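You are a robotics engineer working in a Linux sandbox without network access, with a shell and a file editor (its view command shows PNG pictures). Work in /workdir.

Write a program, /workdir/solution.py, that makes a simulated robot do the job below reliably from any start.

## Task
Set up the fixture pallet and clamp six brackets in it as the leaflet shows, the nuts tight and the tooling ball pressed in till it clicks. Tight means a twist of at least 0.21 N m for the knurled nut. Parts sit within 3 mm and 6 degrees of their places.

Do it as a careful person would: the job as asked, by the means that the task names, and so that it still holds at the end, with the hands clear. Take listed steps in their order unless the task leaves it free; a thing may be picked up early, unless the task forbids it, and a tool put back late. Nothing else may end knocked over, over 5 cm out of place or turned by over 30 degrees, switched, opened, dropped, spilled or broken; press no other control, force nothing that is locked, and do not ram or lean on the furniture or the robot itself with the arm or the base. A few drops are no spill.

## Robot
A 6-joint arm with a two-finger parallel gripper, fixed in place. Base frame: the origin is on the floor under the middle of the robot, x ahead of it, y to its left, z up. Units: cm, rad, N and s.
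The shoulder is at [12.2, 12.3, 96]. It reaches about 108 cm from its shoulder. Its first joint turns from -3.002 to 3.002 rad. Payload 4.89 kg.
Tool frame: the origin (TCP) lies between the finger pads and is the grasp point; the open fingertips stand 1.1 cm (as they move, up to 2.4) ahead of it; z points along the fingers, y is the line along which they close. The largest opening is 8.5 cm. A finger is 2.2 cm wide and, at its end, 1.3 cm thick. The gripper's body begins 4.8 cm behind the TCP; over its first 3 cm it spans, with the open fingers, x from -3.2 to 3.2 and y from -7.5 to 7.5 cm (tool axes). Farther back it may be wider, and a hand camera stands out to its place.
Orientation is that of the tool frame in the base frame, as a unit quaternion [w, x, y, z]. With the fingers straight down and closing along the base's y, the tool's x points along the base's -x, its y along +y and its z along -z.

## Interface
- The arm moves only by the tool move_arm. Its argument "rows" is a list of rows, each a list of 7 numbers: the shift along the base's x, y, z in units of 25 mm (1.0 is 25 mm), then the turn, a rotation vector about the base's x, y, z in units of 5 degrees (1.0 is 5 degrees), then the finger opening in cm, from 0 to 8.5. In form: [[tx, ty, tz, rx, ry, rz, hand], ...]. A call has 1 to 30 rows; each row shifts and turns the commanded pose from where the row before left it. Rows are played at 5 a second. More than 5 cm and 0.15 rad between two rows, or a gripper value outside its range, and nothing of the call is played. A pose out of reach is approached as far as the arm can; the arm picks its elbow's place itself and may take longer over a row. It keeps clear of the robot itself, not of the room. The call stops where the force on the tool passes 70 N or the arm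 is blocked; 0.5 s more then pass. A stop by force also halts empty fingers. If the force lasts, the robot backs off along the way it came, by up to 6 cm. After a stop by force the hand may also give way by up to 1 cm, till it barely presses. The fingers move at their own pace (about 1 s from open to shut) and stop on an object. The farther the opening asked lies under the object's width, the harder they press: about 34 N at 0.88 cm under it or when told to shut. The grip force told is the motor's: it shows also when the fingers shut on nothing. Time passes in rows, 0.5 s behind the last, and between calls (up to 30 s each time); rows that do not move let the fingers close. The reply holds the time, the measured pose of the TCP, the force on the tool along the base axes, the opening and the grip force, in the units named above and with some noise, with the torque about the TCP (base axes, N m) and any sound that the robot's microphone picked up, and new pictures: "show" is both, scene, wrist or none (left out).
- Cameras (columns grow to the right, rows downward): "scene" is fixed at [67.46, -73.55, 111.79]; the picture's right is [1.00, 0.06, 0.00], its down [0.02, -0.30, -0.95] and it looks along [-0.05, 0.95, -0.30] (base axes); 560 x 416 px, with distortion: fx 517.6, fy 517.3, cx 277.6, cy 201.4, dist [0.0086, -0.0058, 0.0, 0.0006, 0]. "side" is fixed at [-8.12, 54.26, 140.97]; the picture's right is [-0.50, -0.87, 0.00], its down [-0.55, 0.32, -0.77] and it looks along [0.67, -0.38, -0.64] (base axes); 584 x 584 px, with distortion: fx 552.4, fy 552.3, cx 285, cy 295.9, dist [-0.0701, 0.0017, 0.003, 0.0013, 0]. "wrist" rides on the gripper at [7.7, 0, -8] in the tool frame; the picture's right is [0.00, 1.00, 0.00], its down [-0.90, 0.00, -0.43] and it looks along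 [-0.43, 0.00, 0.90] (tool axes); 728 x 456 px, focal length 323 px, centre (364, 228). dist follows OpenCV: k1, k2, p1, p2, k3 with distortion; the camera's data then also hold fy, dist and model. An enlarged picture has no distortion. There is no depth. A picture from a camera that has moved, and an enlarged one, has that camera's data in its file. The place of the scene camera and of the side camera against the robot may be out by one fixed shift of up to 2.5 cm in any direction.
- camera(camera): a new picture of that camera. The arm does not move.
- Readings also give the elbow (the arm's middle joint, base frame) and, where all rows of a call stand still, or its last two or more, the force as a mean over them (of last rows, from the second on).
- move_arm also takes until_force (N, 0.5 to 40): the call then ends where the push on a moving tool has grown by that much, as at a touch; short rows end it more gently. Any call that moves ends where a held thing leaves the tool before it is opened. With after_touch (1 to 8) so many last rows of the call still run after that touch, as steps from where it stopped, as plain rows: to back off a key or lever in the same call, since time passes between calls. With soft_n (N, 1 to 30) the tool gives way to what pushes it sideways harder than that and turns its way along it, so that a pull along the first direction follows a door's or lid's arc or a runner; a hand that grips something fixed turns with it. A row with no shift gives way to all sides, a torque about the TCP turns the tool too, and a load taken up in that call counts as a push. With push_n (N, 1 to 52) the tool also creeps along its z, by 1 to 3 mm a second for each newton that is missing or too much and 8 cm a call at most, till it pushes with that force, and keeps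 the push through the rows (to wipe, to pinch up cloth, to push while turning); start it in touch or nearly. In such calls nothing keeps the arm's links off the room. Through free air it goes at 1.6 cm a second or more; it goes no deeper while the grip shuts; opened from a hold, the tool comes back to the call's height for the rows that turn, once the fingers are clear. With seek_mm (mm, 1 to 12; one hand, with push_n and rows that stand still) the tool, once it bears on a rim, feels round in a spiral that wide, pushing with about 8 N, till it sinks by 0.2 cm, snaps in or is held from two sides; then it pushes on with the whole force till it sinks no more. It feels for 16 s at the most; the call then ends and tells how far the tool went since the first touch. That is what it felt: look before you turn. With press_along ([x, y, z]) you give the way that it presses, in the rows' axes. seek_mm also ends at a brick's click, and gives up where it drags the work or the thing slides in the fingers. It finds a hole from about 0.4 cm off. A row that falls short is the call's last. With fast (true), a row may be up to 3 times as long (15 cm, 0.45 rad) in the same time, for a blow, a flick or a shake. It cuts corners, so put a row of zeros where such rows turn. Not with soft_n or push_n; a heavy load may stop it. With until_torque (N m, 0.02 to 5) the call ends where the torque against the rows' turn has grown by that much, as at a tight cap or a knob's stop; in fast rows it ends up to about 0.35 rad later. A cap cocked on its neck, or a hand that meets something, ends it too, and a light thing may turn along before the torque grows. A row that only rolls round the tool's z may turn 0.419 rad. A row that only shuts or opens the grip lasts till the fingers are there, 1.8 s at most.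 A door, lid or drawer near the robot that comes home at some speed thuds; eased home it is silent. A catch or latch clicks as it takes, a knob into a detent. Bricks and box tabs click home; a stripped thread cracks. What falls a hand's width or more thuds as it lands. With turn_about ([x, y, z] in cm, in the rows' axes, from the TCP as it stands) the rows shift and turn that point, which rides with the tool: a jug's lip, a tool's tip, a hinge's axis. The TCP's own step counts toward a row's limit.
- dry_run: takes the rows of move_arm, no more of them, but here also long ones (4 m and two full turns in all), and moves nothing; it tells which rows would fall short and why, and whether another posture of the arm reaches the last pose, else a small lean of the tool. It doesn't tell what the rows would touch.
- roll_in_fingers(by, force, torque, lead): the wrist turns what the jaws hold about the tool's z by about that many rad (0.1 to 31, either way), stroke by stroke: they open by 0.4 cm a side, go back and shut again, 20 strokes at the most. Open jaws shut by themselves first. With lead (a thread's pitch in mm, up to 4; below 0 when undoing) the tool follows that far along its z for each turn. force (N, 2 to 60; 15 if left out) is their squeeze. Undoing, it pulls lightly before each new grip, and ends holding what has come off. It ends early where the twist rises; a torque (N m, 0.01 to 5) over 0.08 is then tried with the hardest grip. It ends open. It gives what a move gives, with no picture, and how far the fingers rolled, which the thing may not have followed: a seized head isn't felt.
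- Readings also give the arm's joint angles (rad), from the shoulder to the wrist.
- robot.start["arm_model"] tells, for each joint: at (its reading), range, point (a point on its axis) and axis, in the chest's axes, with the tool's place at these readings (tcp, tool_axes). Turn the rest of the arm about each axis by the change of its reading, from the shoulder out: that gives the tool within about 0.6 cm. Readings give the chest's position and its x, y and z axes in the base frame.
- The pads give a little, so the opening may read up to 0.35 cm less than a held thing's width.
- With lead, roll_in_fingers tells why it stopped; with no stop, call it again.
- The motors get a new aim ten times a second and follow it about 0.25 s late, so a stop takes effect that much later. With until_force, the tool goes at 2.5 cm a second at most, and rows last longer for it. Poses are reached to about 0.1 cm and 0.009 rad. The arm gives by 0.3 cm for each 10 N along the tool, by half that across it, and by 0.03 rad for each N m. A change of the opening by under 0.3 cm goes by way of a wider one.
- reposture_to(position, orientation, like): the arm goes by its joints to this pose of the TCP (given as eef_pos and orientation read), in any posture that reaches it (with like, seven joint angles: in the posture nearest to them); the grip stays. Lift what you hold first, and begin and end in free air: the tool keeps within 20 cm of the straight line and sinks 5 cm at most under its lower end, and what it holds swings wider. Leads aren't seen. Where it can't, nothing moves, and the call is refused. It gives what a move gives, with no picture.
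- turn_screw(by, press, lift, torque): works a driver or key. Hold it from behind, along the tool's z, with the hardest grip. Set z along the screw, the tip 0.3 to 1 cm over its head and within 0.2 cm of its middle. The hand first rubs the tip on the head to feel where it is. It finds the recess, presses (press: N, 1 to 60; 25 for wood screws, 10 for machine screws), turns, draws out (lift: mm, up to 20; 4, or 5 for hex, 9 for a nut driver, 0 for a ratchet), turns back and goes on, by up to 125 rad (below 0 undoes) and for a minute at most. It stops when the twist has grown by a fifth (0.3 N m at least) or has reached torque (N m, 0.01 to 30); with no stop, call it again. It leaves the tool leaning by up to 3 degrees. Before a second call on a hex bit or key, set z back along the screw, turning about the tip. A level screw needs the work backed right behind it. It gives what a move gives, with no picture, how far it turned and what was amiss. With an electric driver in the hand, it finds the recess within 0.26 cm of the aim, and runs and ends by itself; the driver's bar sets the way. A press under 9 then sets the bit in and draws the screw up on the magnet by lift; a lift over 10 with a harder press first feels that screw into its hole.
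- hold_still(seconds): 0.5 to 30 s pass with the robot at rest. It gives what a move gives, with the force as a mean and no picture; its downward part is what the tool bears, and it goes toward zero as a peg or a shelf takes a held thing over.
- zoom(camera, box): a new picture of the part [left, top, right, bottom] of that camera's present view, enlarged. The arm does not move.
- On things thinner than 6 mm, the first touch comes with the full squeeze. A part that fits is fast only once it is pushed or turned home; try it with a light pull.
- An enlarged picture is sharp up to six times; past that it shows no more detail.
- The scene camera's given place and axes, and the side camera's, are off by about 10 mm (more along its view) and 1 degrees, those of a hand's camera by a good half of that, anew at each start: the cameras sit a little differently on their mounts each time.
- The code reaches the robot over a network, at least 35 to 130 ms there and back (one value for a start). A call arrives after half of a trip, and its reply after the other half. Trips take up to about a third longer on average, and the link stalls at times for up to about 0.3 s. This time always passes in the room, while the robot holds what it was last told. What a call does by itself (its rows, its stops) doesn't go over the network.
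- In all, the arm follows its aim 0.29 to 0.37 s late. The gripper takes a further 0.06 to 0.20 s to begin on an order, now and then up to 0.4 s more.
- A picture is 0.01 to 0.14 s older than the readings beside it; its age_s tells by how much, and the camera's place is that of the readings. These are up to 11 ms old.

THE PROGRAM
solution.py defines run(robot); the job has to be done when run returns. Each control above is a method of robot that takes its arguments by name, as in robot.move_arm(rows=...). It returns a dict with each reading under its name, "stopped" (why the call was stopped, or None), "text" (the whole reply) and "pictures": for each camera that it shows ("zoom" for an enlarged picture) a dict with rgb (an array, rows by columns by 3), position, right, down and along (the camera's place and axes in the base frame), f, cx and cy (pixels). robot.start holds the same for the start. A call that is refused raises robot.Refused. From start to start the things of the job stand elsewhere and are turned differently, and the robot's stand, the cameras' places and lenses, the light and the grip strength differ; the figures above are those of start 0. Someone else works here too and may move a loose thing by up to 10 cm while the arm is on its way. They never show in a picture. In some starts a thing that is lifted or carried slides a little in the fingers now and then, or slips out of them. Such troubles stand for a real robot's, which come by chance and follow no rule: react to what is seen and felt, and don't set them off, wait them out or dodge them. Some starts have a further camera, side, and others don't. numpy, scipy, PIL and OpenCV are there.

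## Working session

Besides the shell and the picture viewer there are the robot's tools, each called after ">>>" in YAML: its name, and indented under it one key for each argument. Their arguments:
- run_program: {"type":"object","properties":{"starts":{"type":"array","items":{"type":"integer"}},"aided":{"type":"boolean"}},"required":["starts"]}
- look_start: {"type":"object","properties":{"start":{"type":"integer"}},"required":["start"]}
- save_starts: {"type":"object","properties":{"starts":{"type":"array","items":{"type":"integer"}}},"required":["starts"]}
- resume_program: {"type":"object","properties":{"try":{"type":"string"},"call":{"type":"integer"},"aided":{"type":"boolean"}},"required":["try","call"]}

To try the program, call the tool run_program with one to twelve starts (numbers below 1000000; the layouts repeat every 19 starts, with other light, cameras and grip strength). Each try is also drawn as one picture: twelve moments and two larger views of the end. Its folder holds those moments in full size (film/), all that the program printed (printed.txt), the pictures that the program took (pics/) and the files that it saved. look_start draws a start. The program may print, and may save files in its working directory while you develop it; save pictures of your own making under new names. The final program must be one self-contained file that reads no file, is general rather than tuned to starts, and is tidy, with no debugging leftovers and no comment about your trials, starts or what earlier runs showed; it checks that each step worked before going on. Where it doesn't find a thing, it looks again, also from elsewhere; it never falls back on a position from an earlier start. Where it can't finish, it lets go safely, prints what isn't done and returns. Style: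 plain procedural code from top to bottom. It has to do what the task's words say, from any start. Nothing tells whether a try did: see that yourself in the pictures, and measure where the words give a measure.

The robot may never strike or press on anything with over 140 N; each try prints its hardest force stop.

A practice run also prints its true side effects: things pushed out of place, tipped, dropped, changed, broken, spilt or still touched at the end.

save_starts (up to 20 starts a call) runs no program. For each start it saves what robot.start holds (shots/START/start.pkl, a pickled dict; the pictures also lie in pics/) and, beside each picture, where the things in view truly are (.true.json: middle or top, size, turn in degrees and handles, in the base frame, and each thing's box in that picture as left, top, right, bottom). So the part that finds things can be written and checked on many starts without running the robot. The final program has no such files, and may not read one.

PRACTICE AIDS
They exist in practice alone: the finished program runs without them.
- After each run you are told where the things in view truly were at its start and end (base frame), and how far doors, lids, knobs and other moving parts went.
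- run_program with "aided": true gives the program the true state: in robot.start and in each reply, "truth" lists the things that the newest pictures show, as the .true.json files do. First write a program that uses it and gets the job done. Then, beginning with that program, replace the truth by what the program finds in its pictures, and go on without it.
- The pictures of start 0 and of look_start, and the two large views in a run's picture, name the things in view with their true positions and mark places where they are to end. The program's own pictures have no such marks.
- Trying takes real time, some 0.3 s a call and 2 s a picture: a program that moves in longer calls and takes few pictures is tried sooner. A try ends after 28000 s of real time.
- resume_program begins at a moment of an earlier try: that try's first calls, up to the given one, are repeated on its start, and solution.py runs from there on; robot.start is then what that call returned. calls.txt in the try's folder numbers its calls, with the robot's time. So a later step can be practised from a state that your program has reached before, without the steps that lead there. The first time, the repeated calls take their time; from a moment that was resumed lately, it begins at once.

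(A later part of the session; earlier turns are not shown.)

View /workdir/tmp/a.png

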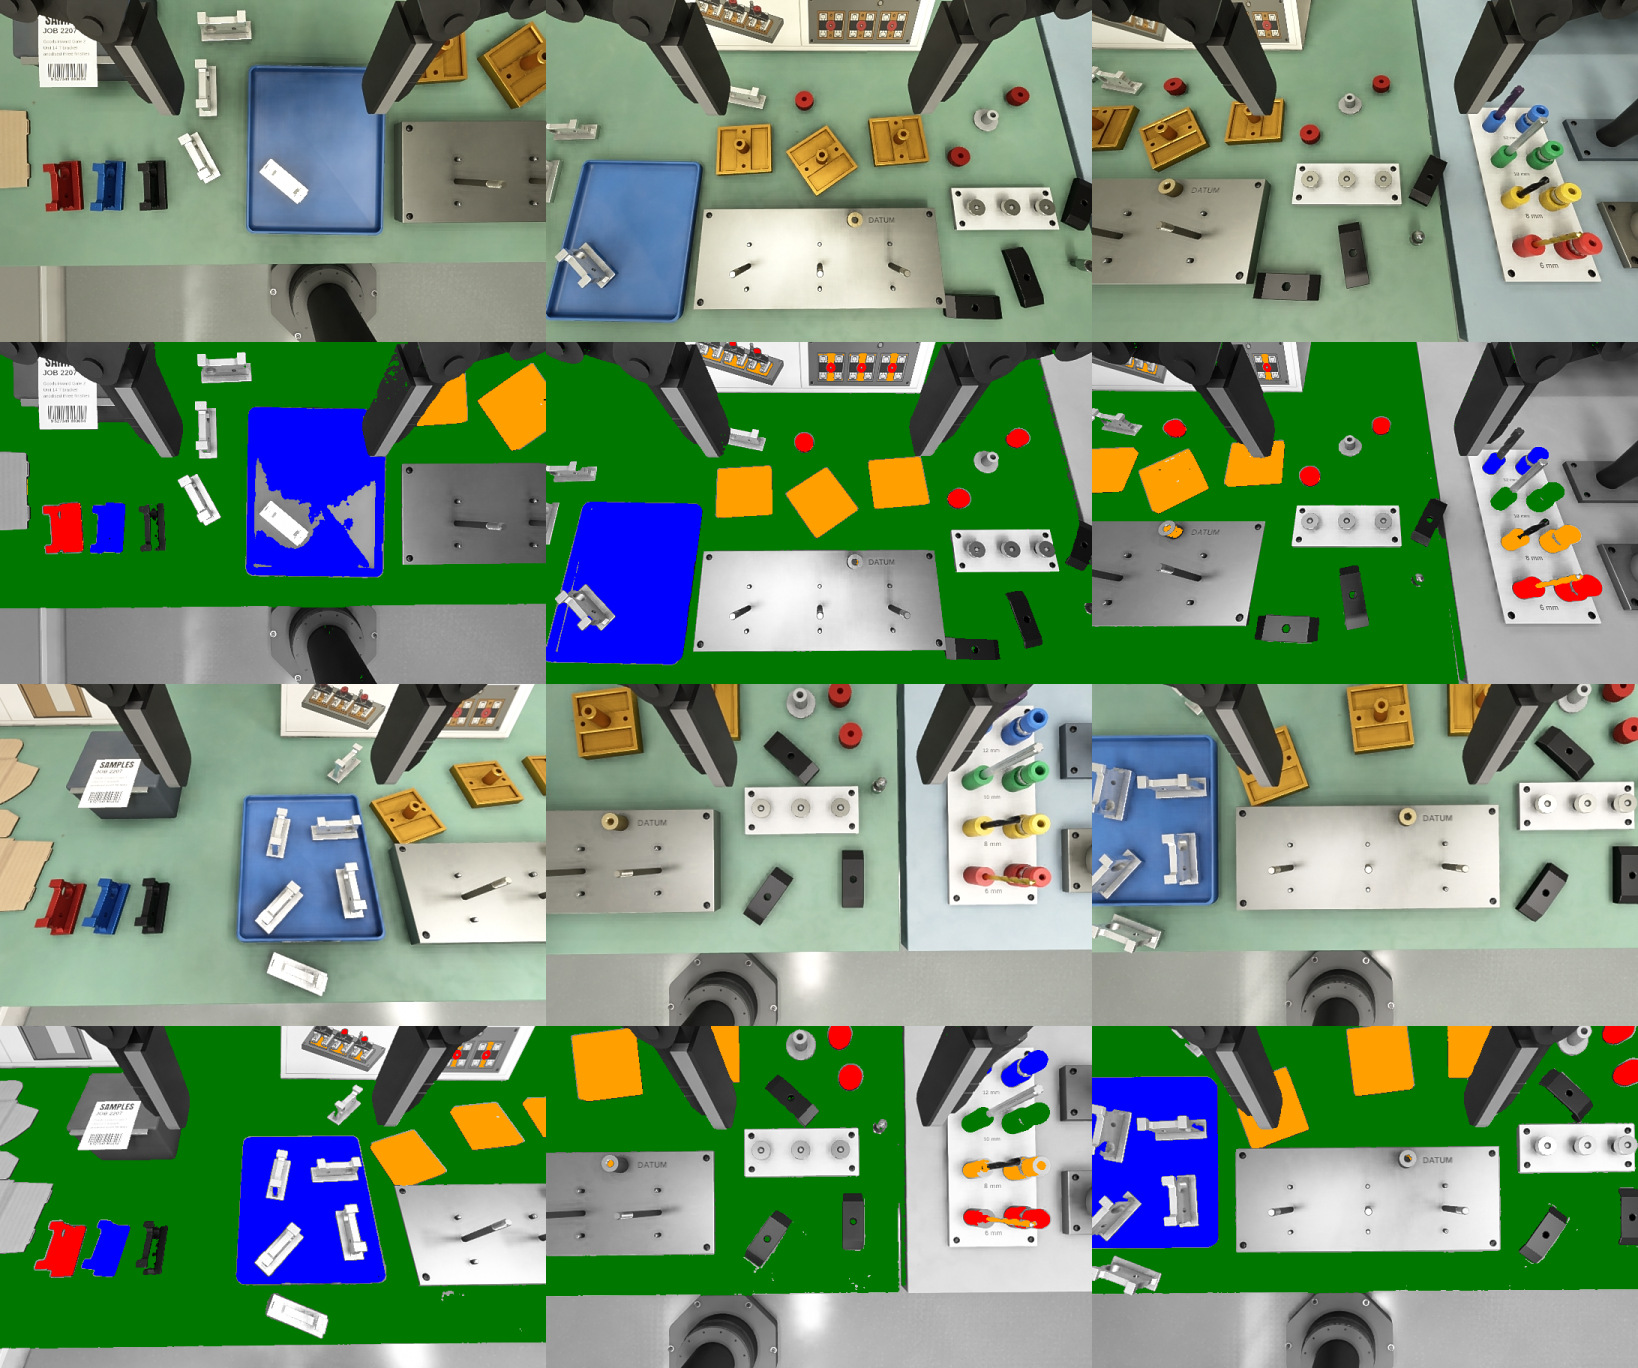

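```bash
cd /workdir && cat build.sh && wc -l src/* && cat src/a_head.py src/b_geom.py
```

```text
#!/bin/bash
# usage: build.sh [extra dev file]
cd /workdir; cat src/*.py $@ > solution.py; python3 -m py_compile solution.py && echo built
   11 src/a_head.py
  300 src/b_geom.py
  102 src/c_models.py
  156 src/d_arm.py
  110 src/e_pallet.py
  679 total
"""Set up the fixture pallet: three nests, six brackets, three straps, washers and nuts, and the tooling ball.

Lengths are in cm and angles in rad.  A pose is a 4 x 4 matrix.  The pallet's frame has its origin at the foot of
the middle stud, x along the studs towards the datum bush, y to the back and z up.  A part's frame has its origin in
the middle of its underside.
"""
import cv2
import numpy as np
from scipy.optimize import least_squares
from scipy.spatial.transform import Rotation

# ---------------------------------------------------------------- poses

UP = np.array([0.0, 0.0, 1.0])


def make_pose(shift=(0, 0, 0), turn=(0, 0, 0)):
    pose = np.eye(4)
    pose[:3, :3] = cv2.Rodrigues(np.array(turn, float))[0]
    pose[:3, 3] = shift
    return pose


def flat_pose(x, y, z, yaw=0.0):
    return make_pose((x, y, z), (0, 0, yaw))


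def inverse(pose):
    return np.linalg.inv(pose)


def apply(pose, points):
    return np.asarray(points, float) @ pose[:3, :3].T + pose[:3, 3]


def turn_of(pose):
    return Rotation.from_matrix(pose[:3, :3]).as_rotvec()


def yaw_of(pose):
    return np.arctan2(pose[1, 0], pose[0, 0])


def wrap(angle, period=2 * np.pi):
    return (angle + period / 2) % period - period / 2


def unit(vectors):
    return vectors / np.maximum(np.linalg.norm(vectors, axis=-1, keepdims=True), 1e-9)


def span(a, b):
    """Distance between two points, seen from above."""
    return float(np.hypot(a[0] - b[0], a[1] - b[1]))


# ---------------------------------------------------------------- wire models

def new_model(step):
    """Fixed edges, round bodies whose outline depends on the view, and convex solids that hide edges."""
    return {"step": step, "edges": [], "rods": [], "balls": [], "solids": []}


def add_line(model, a, b):
    a, b = np.array(a, float), np.array(b, float)
    count = max(2, int(round(np.linalg.norm(b - a) / model["step"])))
    share = (np.arange(count)[:, None] + 1.0) / (count + 1)
    model["edges"].append((a + share * (b - a), np.tile(unit(b - a), (count, 1))))


def add_loop(model, corners):
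    for a, b in zip(corners, corners[1:] + corners[:1]):
        add_line(model, a, b)


def rectangle(x0, x1, y0, y1, z):
    return [(x0, y0, z), (x1, y0, z), (x1, y1, z), (x0, y1, z)]


def add_circle(model, centre, radius, axis=2):
    count = max(14, int(round(2 * np.pi * radius / model["step"])))
    angle = np.arange(count) * 2 * np.pi / count
    radial = np.roll(np.stack([np.cos(angle), np.sin(angle), 0 * angle], 1), axis - 2, 1)
    tangent = np.roll(np.stack([-np.sin(angle), np.cos(angle), 0 * angle], 1), axis - 2, 1)
    model["edges"].append((np.array(centre) + radius * radial, tangent))


def box_solid(x0, x1, y0, y1, z0, z1):
    return np.vstack([np.eye(3), -np.eye(3)]), np.array([x1, y1, z1, -x0, -y0, -z0], float)


def rod_solid(x, y, radius, z0, z1):
    angle = np.arange(16) * np.pi / 8
    normals = np.stack([np.cos(angle), np.sin(angle), 0 * angle], 1)
    return np.vstack([normals, UP, -UP]), np.r_[normals @ (x, y, 0) + 0.975 * radius, z1, -z0]


def add_box(model, x0, x1, y0, y1, z0, z1):
    top, bottom = rectangle(x0, x1, y0, y1, z1), rectangle(x0, x1, y0, y1, z0)
    add_loop(model, top)
    add_loop(model, bottom)
    for a, b in zip(top, bottom):
        add_line(model, a, b)
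    model["solids"].append(box_solid(x0, x1, y0, y1, z0, z1))


def add_rod(model, x, y, radius, z0, z1, rims=()):
    model["rods"].append((x, y, radius, z0, z1))
    model["solids"].append(rod_solid(x, y, radius, z0, z1))
    for z in rims:
        add_circle(model, (x, y, z), radius)


def moved_solids(solids, pose):
    return [(normals @ pose[:3, :3].T, offsets + normals @ pose[:3, :3].T @ pose[:3, 3]) for normals, offsets in solids]


def hidden(points, eye, solids):
    """Which points have a solid between themselves and the eye."""
    result = np.zeros(len(points), bool)
    for normals, offsets in solids:
        outside = points @ normals.T - offsets + 0.015
        rate = (eye - points) @ normals.T
        crossing = -outside / np.where(np.abs(rate) < 1e-9, 1e-9, rate)
        entering = rate <= -1e-9
        first = np.maximum(np.where(entering, crossing, -np.inf).max(1), 0)
        last = np.minimum(np.where(entering, np.inf, crossing).min(1), 1)
        result |= first < last
    return result


def outline(model, eye):
    """The model's edges as seen from the eye, hidden ones included: a list of (points, tangents)."""
    edges = list(model["edges"])
    for x, y, radius, z0, z1 in model["rods"]:
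        count = max(2, int(round((z1 - z0) / model["step"])))
        heights = z0 + (z1 - z0) * (np.arange(count) + 1.0) / (count + 1)
        away = span(eye, (x, y))
        if away > 3 * radius:
            for side in (-1, 1):
                angle = np.arctan2(eye[1] - y, eye[0] - x) + side * np.arccos(radius / away)
                foot = np.array([x + radius * np.cos(angle), y + radius * np.sin(angle), 0])
                edges.append((foot + heights[:, None] * UP, np.tile(UP, (count, 1))))
    for centre, radius in model["balls"]:
        sight = unit(eye - centre)
        first = unit(np.cross(sight, (0.6, 0.8, 0)))
        second = np.cross(sight, first)
        angle = np.arange(40)[:, None] * np.pi / 20
        edges.append((centre + radius * (np.cos(angle) * first + np.sin(angle) * second),
                      np.cos(angle) * second - np.sin(angle) * first))
    return edges


# ---------------------------------------------------------------- pictures

def project(view, points):
    local = apply(inverse(view["pose"]), points)
    return view["centre"] + view["f"] * local[..., :2] / np.maximum(local[..., 2:], 0.5)


def sight_lines(view, pixels):
    flat = (np.asarray(pixels, float) - view["centre"]) / view["f"]
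    return np.concatenate([flat, np.ones_like(flat[..., :1])], -1) @ view["pose"][:3, :3].T


def on_plane(view, pixels, z):
    lines, eye = sight_lines(view, pixels), view["pose"][:3, 3]
    return eye + lines * (z - eye[2]) / np.minimum(lines[..., 2:], -1e-3)


def in_picture(view, pixels, margin):
    height, width = view["rgb"].shape[:2]
    return ((pixels >= margin) & (pixels <= (width - 1 - margin, height - 1 - margin))).all(-1)


def sample(image, pixels):
    grid = np.asarray(pixels, np.float32).reshape(len(pixels), -1, 2)
    values = cv2.remap(image, grid, None, cv2.INTER_LINEAR, borderMode=cv2.BORDER_REPLICATE)
    return values.reshape(pixels.shape[:-1] + image.shape[2:])


def tones(view):
    """The picture with its dark shades spread out, so that edges count alike on black and on bright parts."""
    if "tones" not in view:
        view["tones"] = cv2.GaussianBlur(np.sqrt(view["rgb"].astype(np.float32) + 6) * 16, (0, 0), 0.9)
    return view["tones"]


def seen_edges(view, model, pose):
    """The visible edge points in the model's frame, their pixels, and the edges' normals in the picture."""
    eye = apply(inverse(pose), view["pose"][:3, 3])
    edges = outline(model, eye)
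    points, tangents = np.vstack([e[0] for e in edges]), np.vstack([e[1] for e in edges])
    world = apply(pose, points)
    pixels = project(view, world)
    keep = in_picture(view, pixels, 4) & (np.abs(np.sum(unit(eye - points) * tangents, 1)) < 0.96)
    keep &= ~hidden(points, eye, model["solids"]) & ~hidden(world, view["pose"][:3, 3], view["screens"])
    along = unit(project(view, apply(pose, points + 0.01 * tangents)) - pixels)
    return points[keep], pixels[keep], np.stack([-along[:, 1], along[:, 0]], 1)[keep]


def match_edges(view, pixels, normals, reach):
    """For each model point, the offset (px) along its normal to the likeliest edge, and how clear that edge is."""
    steps = np.arange(-int(reach) - 2, int(reach) + 3)
    along = np.stack([normals[:, 1], -normals[:, 0]], 1)
    grid = (pixels[:, None, None] + steps[:, None, None] * normals[:, None, None]
            + np.linspace(-2, 2, 3)[:, None] * along[:, None, None])
    profile = sample(tones(view), grid).mean(2)
    slope = np.linalg.norm(profile[:, 2:] - profile[:, :-2], axis=2) / 2
    before, here, after = slope[:, :-2], slope[:, 1:-1], slope[:, 2:]
    steps = steps[2:-2]
    merit = np.sqrt(here) * ((here >= before) & (here > after)) * np.exp(-0.7 * (steps / reach) ** 2)
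    rows, best = np.arange(len(pixels)), merit.argmax(1)
    a, b, c = before[rows, best], here[rows, best], after[rows, best]
    offset = steps[best] + np.clip((a - c) / np.minimum(2 * (a - 2 * b + c), -1e-6), -0.5, 0.5)
    return offset, np.clip((b - 1.2) / 5, 0, 1) * (merit[rows, best] > 0)


def pixels_per_cm(view, pose):
    return view["f"] / np.linalg.norm(view["pose"][:3, 3] - pose[:3, 3])


def fit_edges(model, scene_of, spread, reaches):
    """Fit parameters so that the model's edges fall on the pictures' edges.

    scene_of(parameters) gives a list of (view, pose of the model); the parameters start at zero and are expected
    within spread.  reaches (cm) says how far edges are looked for in each round.
    """
    spread = np.array(spread, float)
    values = np.zeros(len(spread))
    for reach in reaches:
        matches = []
        for view, pose in scene_of(values):
            points, pixels, normals = seen_edges(view, model, pose)
            reach_px = max(2.0, reach * pixels_per_cm(view, pose))
            offset, clear = match_edges(view, pixels, normals, reach_px) if len(points) else (np.zeros(0),) * 2
            matches.append((points, pixels + offset[:, None] * normals, normals, clear, np.full(len(points), reach_px)))

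        def misses(trial):
            return np.concatenate([np.sum((project(view, apply(pose, m[0])) - m[1]) * m[2], 1)
                                   for (view, pose), m in zip(scene_of(trial), matches)])

        clear, scale = np.concatenate([m[3] for m in matches]), 0.3 * np.concatenate([m[4] for m in matches])
        miss = misses(values)
        slopes = np.stack([(misses(values + 1e-4 * step) - miss) / 1e-4 for step in np.eye(len(values))], 1)
        change = np.zeros(len(values))
        for widen in (2.5, 1.5, 1.0, 1.0):
            weight = clear / (1 + ((miss + slopes @ change) / (widen * scale)) ** 2) ** 2 / (3 * scale) ** 2
            change = -np.linalg.solve(slopes.T @ (slopes * weight[:, None]) + np.diag(spread ** -2),
                                      slopes.T @ (weight * miss) + values / spread ** 2)
        values = values + change
    return values


def agreement(view, model, pose, slack=0.05):
    """The share of the model's visible edge points that have an edge in the picture within slack."""
    points, pixels, normals = seen_edges(view, model, pose)
    if len(points) < 12:
        return 0.0
    slack_px = max(1.0, slack * pixels_per_cm(view, pose))
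    offset, clear = match_edges(view, pixels, normals, slack_px + 2)
    return float(np.mean(np.minimum(2 * clear, 1) * (np.abs(offset) < slack_px)))


def edge_field(view, shrink):
    """Edge directions as double-angle vectors, at 1 / shrink of the picture's size."""
    if ("field", shrink) not in view:
        small = cv2.resize(tones(view), None, fx=1 / shrink, fy=1 / shrink, interpolation=cv2.INTER_AREA)
        gx, gy = cv2.Sobel(small, -1, 1, 0) / 8, cv2.Sobel(small, -1, 0, 1) / 8
        xx, yy, xy = (gx * gx).sum(2), (gy * gy).sum(2), (gx * gy).sum(2)
        field = np.dstack([xx - yy, 2 * xy]) / (xx + yy + 40)[..., None]
        view["field", shrink] = cv2.copyMakeBorder(field, 1, 1, 1, 1, cv2.BORDER_CONSTANT, value=0)
    return view["field", shrink]


def search(view, model, pose, radius, turns, step):
    """Slide the model by up to radius and turn it about the vertical; gives the best (score, pose)."""
    shrink = max(1, int(round(step * pixels_per_cm(view, pose))))
    field = edge_field(view, shrink)
    ticks = np.arange(-np.ceil(radius / step), np.ceil(radius / step) + 1) * step
    shifts = np.array([(x, y) for x in ticks for y in ticks if np.hypot(x, y) <= radius + step / 2])
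    middle = flat_pose(*apply(pose, model["middle"]))
    best = (-1.0, pose)
    for turn in turns:
        turned = middle @ flat_pose(0, 0, 0, turn) @ inverse(middle) @ pose
        points, pixels, normals = seen_edges(view, model, turned)
        if len(points) < 12:
            continue
        some = slice(None, None, 1 + len(points) // 220)
        world, pixels, normals = apply(turned, points[some]), pixels[some], normals[some]
        slopes = np.stack([project(view, world + 0.1 * axis) - pixels for axis in np.eye(3)[:2]]) / 0.1
        spots = ((pixels + np.tensordot(shifts, slopes, 1) + 0.5) / shrink + 1).astype(int)
        found = field[spots[..., 1].clip(0, field.shape[0] - 1), spots[..., 0].clip(0, field.shape[1] - 1)]
        wanted = np.stack([normals[:, 0] ** 2 - normals[:, 1] ** 2, 2 * normals[:, 0] * normals[:, 1]], 1)
        scores = np.einsum("spk,pk->s", found, wanted) / len(world)
        if scores.max() > best[0]:
            best = (float(scores.max()), flat_pose(*shifts[scores.argmax()], 0) @ turned)
    return best


def shifted(pose, values):
    """The pose moved by values[:3] and turned about its own origin by values[3:], in the outer frame's axes."""
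    turn = (0, 0, values[3]) if len(values) == 4 else values[3:]
    return flat_pose(*(pose[:3, 3] + values[:3])) @ make_pose(turn=turn) @ flat_pose(*-pose[:3, 3]) @ pose


def refine(views, model, pose, spread, reaches):
    """The pose that fits best; spread is how far it may shift (3 values) and turn (1 or 3 values)."""
    return shifted(pose, fit_edges(model, lambda v: [(view, shifted(pose, v)) for view in views], spread, reaches))
```

```bash
cd /workdir && cat src/c_models.py src/d_arm.py
```

```text
# ---------------------------------------------------------------- the parts, as made

BENCH_HEIGHT = 74.0     # only a first guess: the pallet's measured height replaces it
PALLET = (-16.4, 16.4, -5.22, 7.62, -2.2, 0.0)
STUDS = (-9.6, 0.0, 9.6)
STUD_TOP = 6.3
BUSH = (4.8, 6.0, 1.6)


def pallet_model():
    model = new_model(0.3)
    add_loop(model, rectangle(*PALLET[:4], 0))
    model["solids"].append(box_solid(*PALLET))
    for x in STUDS:
        add_rod(model, x, 0, 0.378, 0, STUD_TOP - 0.1, [0])
        add_circle(model, (x, 0, STUD_TOP), 0.275)
        for y in (-2.8, 2.8):
            add_rod(model, x, y, 0.29, 0, 0.5, [0])
    add_rod(model, *BUSH[:2], 1.0, 0, BUSH[2], [0, BUSH[2]])
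    add_circle(model, BUSH, 0.5)
    for x in (-15.6, 15.6):
        for y in (-4.4, 6.8):
            add_circle(model, (x, y, 0.02), 0.435)
    return dict(model, middle=np.array([0, 1.2, 0]))


def nest_model():
    model = new_model(0.2)
    add_box(model, -4.19, 4.19, -3.88, 3.88, 0, 1.2)
    add_rod(model, 0, 0, 0.9, 1.2, 3.35, [1.2, 3.35])
    add_circle(model, (0, 0, 3.4), 0.45)
    for side in (-1, 1):
        add_circle(model, (0, 2.8 * side, 1.2), 0.32)
        add_loop(model, rectangle(1.04 * side, 3.76 * side, -3.46, 3.46, 1.2))
    return dict(model, middle=np.array([0, 0, 1.2]))


def bracket_bores(model):
    for x in (-0.4, 0.4):
        add_circle(model, (x, 1.7, 1.9), 0.8, 0)
        add_circle(model, (x, -1.2, 1.8), 0.3, 0)
    return model


def bracket_model():
    """The big bore is at the +y end."""
    model = new_model(0.15)
    add_box(model, -1.195, 1.195, -3.29, 3.29, 0, 0.7)
    add_box(model, -0.685, 0.685, 1.9, 2.89, 3.28, 3.6)
    add_box(model, -0.685, 0.685, -2.89, -1.9, 3.28, 3.6)
    model["solids"].append(box_solid(-0.4, 0.4, -2.8, 2.8, 0.7, 3.0))
    for x in (-0.4, 0.4):
        add_line(model, (x, -1.6, 3.0), (x, 1.6, 3.0))
        add_line(model, (x, -2.8, 0.7), (x, 2.8, 0.7))
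    return dict(model, middle=np.array([0, 0, 1.6]))


def strap_model():
    model = new_model(0.15)
    add_loop(model, rectangle(-3.79, 3.79, -1.38, 1.38, 0))
    add_loop(model, rectangle(-2.6, 2.6, -1.38, 1.38, 1.2))
    add_circle(model, (0, 0, 1.2), 0.5)
    for end in (-1, 1):
        add_line(model, (3.79 * end, -1.38, 0.8), (3.79 * end, 1.38, 0.8))
        for y in (-1.38, 1.38):
            add_line(model, (3.79 * end, y, 0.8), (2.6 * end, y, 1.2))
            add_line(model, (3.79 * end, y, 0), (3.79 * end, y, 0.8))
    normals, offsets = box_solid(-3.79, 3.79, -1.38, 1.38, 0, 1.2)
    ramps = unit(np.array([[0.4, 0, 1.19], [-0.4, 0, 1.19]]))
    model["solids"].append((np.vstack([normals, ramps]), np.r_[offsets, [ramps[0] @ (2.6, 0, 1.2)] * 2]))
    return dict(model, middle=np.array([0, 0, 0.6]))


def washer_model():
    model = new_model(0.1)
    add_rod(model, 0, 0, 1.2, 0.03, 0.57, [0.03, 0.57])
    add_circle(model, (0, 0, 0.6), 0.445)
    return dict(model, middle=np.array([0, 0, 0.3]))


def nut_model():
    model = new_model(0.1)
    add_rod(model, 0, 0, 1.47, 0.6, 1.8, [0.6, 1.8])
    add_rod(model, 0, 0, 0.9, 0, 0.6, [0])
    add_circle(model, (0, 0, 1.8), 0.425)
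    return dict(model, middle=np.array([0, 0, 1.2]))


def ball_model():
    model = new_model(0.1)
    add_rod(model, 0, 0, 0.395, 0, 1.35, [0])
    add_rod(model, 0, 0, 0.795, 1.35, 2.57, [1.35, 2.57])
    add_rod(model, 0, 0, 0.3, 2.57, 3.2)
    model["balls"].append((np.array([0, 0, 3.68]), 0.628))
    model["solids"].append(rod_solid(0, 0, 0.5, 3.25, 4.15))
    return dict(model, middle=np.array([0, 0, 2.3]))


MODELS = {"pallet": pallet_model(), "nest": nest_model(), "bracket": bracket_model(), "strap": strap_model(),
          "washer": washer_model(), "nut": nut_model(), "ball": ball_model()}


# ---------------------------------------------------------------- the arm and the hand

OPEN = 8.5
CAMERA_PITCH = np.radians(25.5)
CAMERA_MOUNT = make_pose((7.7, 0, -8), (0, -CAMERA_PITCH, 0)) @ flat_pose(0, 0, 0, np.pi / 2)


def finger_reach(gap):
    """How far the fingertips stand ahead of the TCP: they swing on 5.7 cm links."""
    return 2.4 - 5.715 + np.sqrt(5.715 ** 2 - (gap / 2 - 0.62) ** 2)


def hand_solids(gap):
    """Boxes round the fingers, in the tool frame."""
    tip, solids = finger_reach(gap), []
    for side in (-1, 1):
        for half, inner, outer, z0, z1 in ((1.17, -0.04, 0.85, tip - 4, tip + 0.06), (0.85, 0.6, 1.6, tip - 4, tip - 0.1),
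                                           (2.0, 0.2, 4.0, tip - 7, tip - 3.4)):
            y0, y1 = sorted((side * (gap / 2 + inner), side * (gap / 2 + outer)))
            solids.append(box_solid(-half, half, y0, y1, z0, z1))
    return solids


def tool_pose(position, heading, lean=0.0):
    """Fingers down, with the hand camera facing along heading; lean swings the fingers that way."""
    return flat_pose(*position, heading) @ make_pose(turn=(0, np.pi - lean, 0))


def raised(pose, height):
    return flat_pose(0, 0, height) @ pose


def arm_lengths(arm):
    points, axes = np.array(arm["point"]), np.array(arm["axis"])
    flat = points - np.outer((points - points[0]) @ axes[1], axes[1])
    return {"axis": points[0], "offset": (points[6] - points[0]) @ axes[1],
            "limbs": np.linalg.norm(flat[3] - flat[1]) + np.linalg.norm(flat[4] - flat[3]),
            "wrist": np.linalg.norm(np.cross(flat[6] - flat[4], axes[6])),
            "hand": (np.array(arm["tcp"]) - points[5]) @ axes[6], "roll": arm["range"][6][1]}


def posture(cell, pose):
    """For a tool pose: the length that the arm has to spare, and the angle of its last joint."""
    arm = cell["arm"]
    centre = pose[:3, 3] - arm["hand"] * pose[:3, 2] - arm["axis"] - cell["chest"]
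    bearing = np.arctan2(centre[1], centre[0]) - np.arcsin(min(1.0, arm["offset"] / np.hypot(*centre[:2])))
    across = np.array([-np.sin(bearing), np.cos(bearing), 0])
    outward = unit(np.cross(pose[:3, 2], across))
    spare = arm["limbs"] - np.linalg.norm(centre - arm["offset"] * across - arm["wrist"] * outward)
    return spare, np.arctan2(outward @ pose[:3, 1], -outward @ pose[:3, 0])


def reachable(cell, pose, spare=1.0):
    length, roll = posture(cell, pose)
    return length > spare and abs(roll) < cell["arm"]["roll"] - 0.1


def bearing_of(cell, point):
    """The direction from the arm's axis to a point."""
    away = np.asarray(point[:2]) - (cell["arm"]["axis"] + cell["chest"])[:2]
    return np.arctan2(away[1], away[0])


def note(cell, reply):
    """Keep a reply's readings."""
    w, x, y, z = reply["orientation"]
    cell["tool"] = make_pose(reply["eef_pos"], Rotation.from_quat([x, y, z, w]).as_rotvec())
    cell["reply"], cell["gap"] = reply, reply["finger_gap"]
    return reply


def rows_between(cell, start, goal, stride):
    """Poses from start to goal; the hand rolls the way round that its last joint allows."""
    first, last = posture(cell, start)[1], posture(cell, goal)[1]
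    roll = last - first
    swing = turn_of(goal @ flat_pose(0, 0, 0, roll) @ inverse(start))
    if abs(roll) < 0.5:
        roll, swing = 0.0, turn_of(goal @ inverse(start))
    shift = goal[:3, 3] - start[:3, 3]
    count = int(max(1, np.ceil(np.linalg.norm(shift) / stride), np.ceil((abs(roll) + np.linalg.norm(swing)) / 0.14)))
    poses = []
    for share in np.arange(1, count + 1) / count:
        pose = make_pose(turn=share * swing) @ start @ flat_pose(0, 0, 0, -share * roll)
        pose[:3, 3] = start[:3, 3] + share * shift
        poses.append(pose)
    return poses


def move(cell, goals, opening=None, stride=4.0, rest=0, **options):
    """Move the tool through the goal poses; gives the reason if the move was stopped."""
    if opening is not None:
        cell["opening"] = float(np.clip(opening, 0, OPEN))
    poses = [cell["aim"]]
    for goal in goals:
        poses += rows_between(cell, poses[-1], goal, stride)
    poses += poses[-1:] * rest
    for first in range(0, len(poses) - 1, 30):
        part = poses[first:first + 31]
        rows = [[*((b[:3, 3] - a[:3, 3]) / 2.5).tolist(), *(np.degrees(turn_of(b @ inverse(a))) / 5).tolist(),
                 cell["opening"]] for a, b in zip(part, part[1:])]
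        reply = note(cell, cell["robot"].move_arm(rows=rows, show="none", **options))
        cell["aim"] = part[-1]
        if reply["stopped"] or "push_n" in options or "soft_n" in options:
            cell["aim"] = cell["tool"]
        if reply["stopped"]:
            return reply["stopped"]
    return None


# ---------------------------------------------------------------- the hand camera

def make_view(cell, picture, on_hand=True):
    axes = Rotation.from_matrix(np.array([picture["right"], picture["down"], picture["along"]]).T)
    told = make_pose(picture["position"], axes.as_rotvec())
    view = {"rgb": np.ascontiguousarray(picture["rgb"]), "f": picture["f"], "pose": told, "screens": [],
            "centre": np.array([picture["cx"], picture["cy"]]) - 0.5}
    if on_hand:
        view["tool"] = flat_pose(*cell["offset"]) @ told @ inverse(CAMERA_MOUNT)
        view["pose"] = view["tool"] @ cell["mount"]
        view["screens"] = moved_solids(hand_solids(cell["gap"]), view["tool"])
    return view


def wide_view(cell):
    return make_view(cell, cell["robot"].camera(camera="wrist")["pictures"]["wrist"])


def close_view(cell, point, radius):
    """An enlarged picture that shows radius round a point."""
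    lens = dict(cell["lens"], pose=cell["tool"] @ cell["mount"])
    height, width = lens["rgb"].shape[:2]
    half = np.clip(radius * pixels_per_cm(lens, flat_pose(*point)), height / 12, height / 2) * np.array([width / height, 1])
    middle = np.clip(project(lens, point), half, (width, height) - half)
    box = [int(round(edge)) for edge in (*(middle - half), *(middle + half))]
    return make_view(cell, cell["robot"].zoom(camera="wrist", box=box)["pictures"]["zoom"])


def looking_at(point, distance, heading, lean):
    """The tool pose that puts a point in the middle of the hand camera's picture."""
    pose = tool_pose((0, 0, 0), heading, lean)
    pose[:3, 3] = np.asarray(point) - apply(pose @ CAMERA_MOUNT, (0, 0, distance))
    return pose


def open_cell(robot):
    """The state that all steps share."""
    start = robot.start
    cell = {"robot": robot, "arm": arm_lengths(start["arm_model"]), "chest": np.array(start["chest position"]),
            "mount": CAMERA_MOUNT, "offset": np.zeros(3), "opening": OPEN}
    note(cell, start)
    cell["aim"] = cell["tool"]
    cell["offset"] = cell["tool"][:3, 3] - make_view(cell, start["pictures"]["wrist"])["tool"][:3, 3]
    cell["lens"] = make_view(cell, start["pictures"]["wrist"])
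    return cell
```

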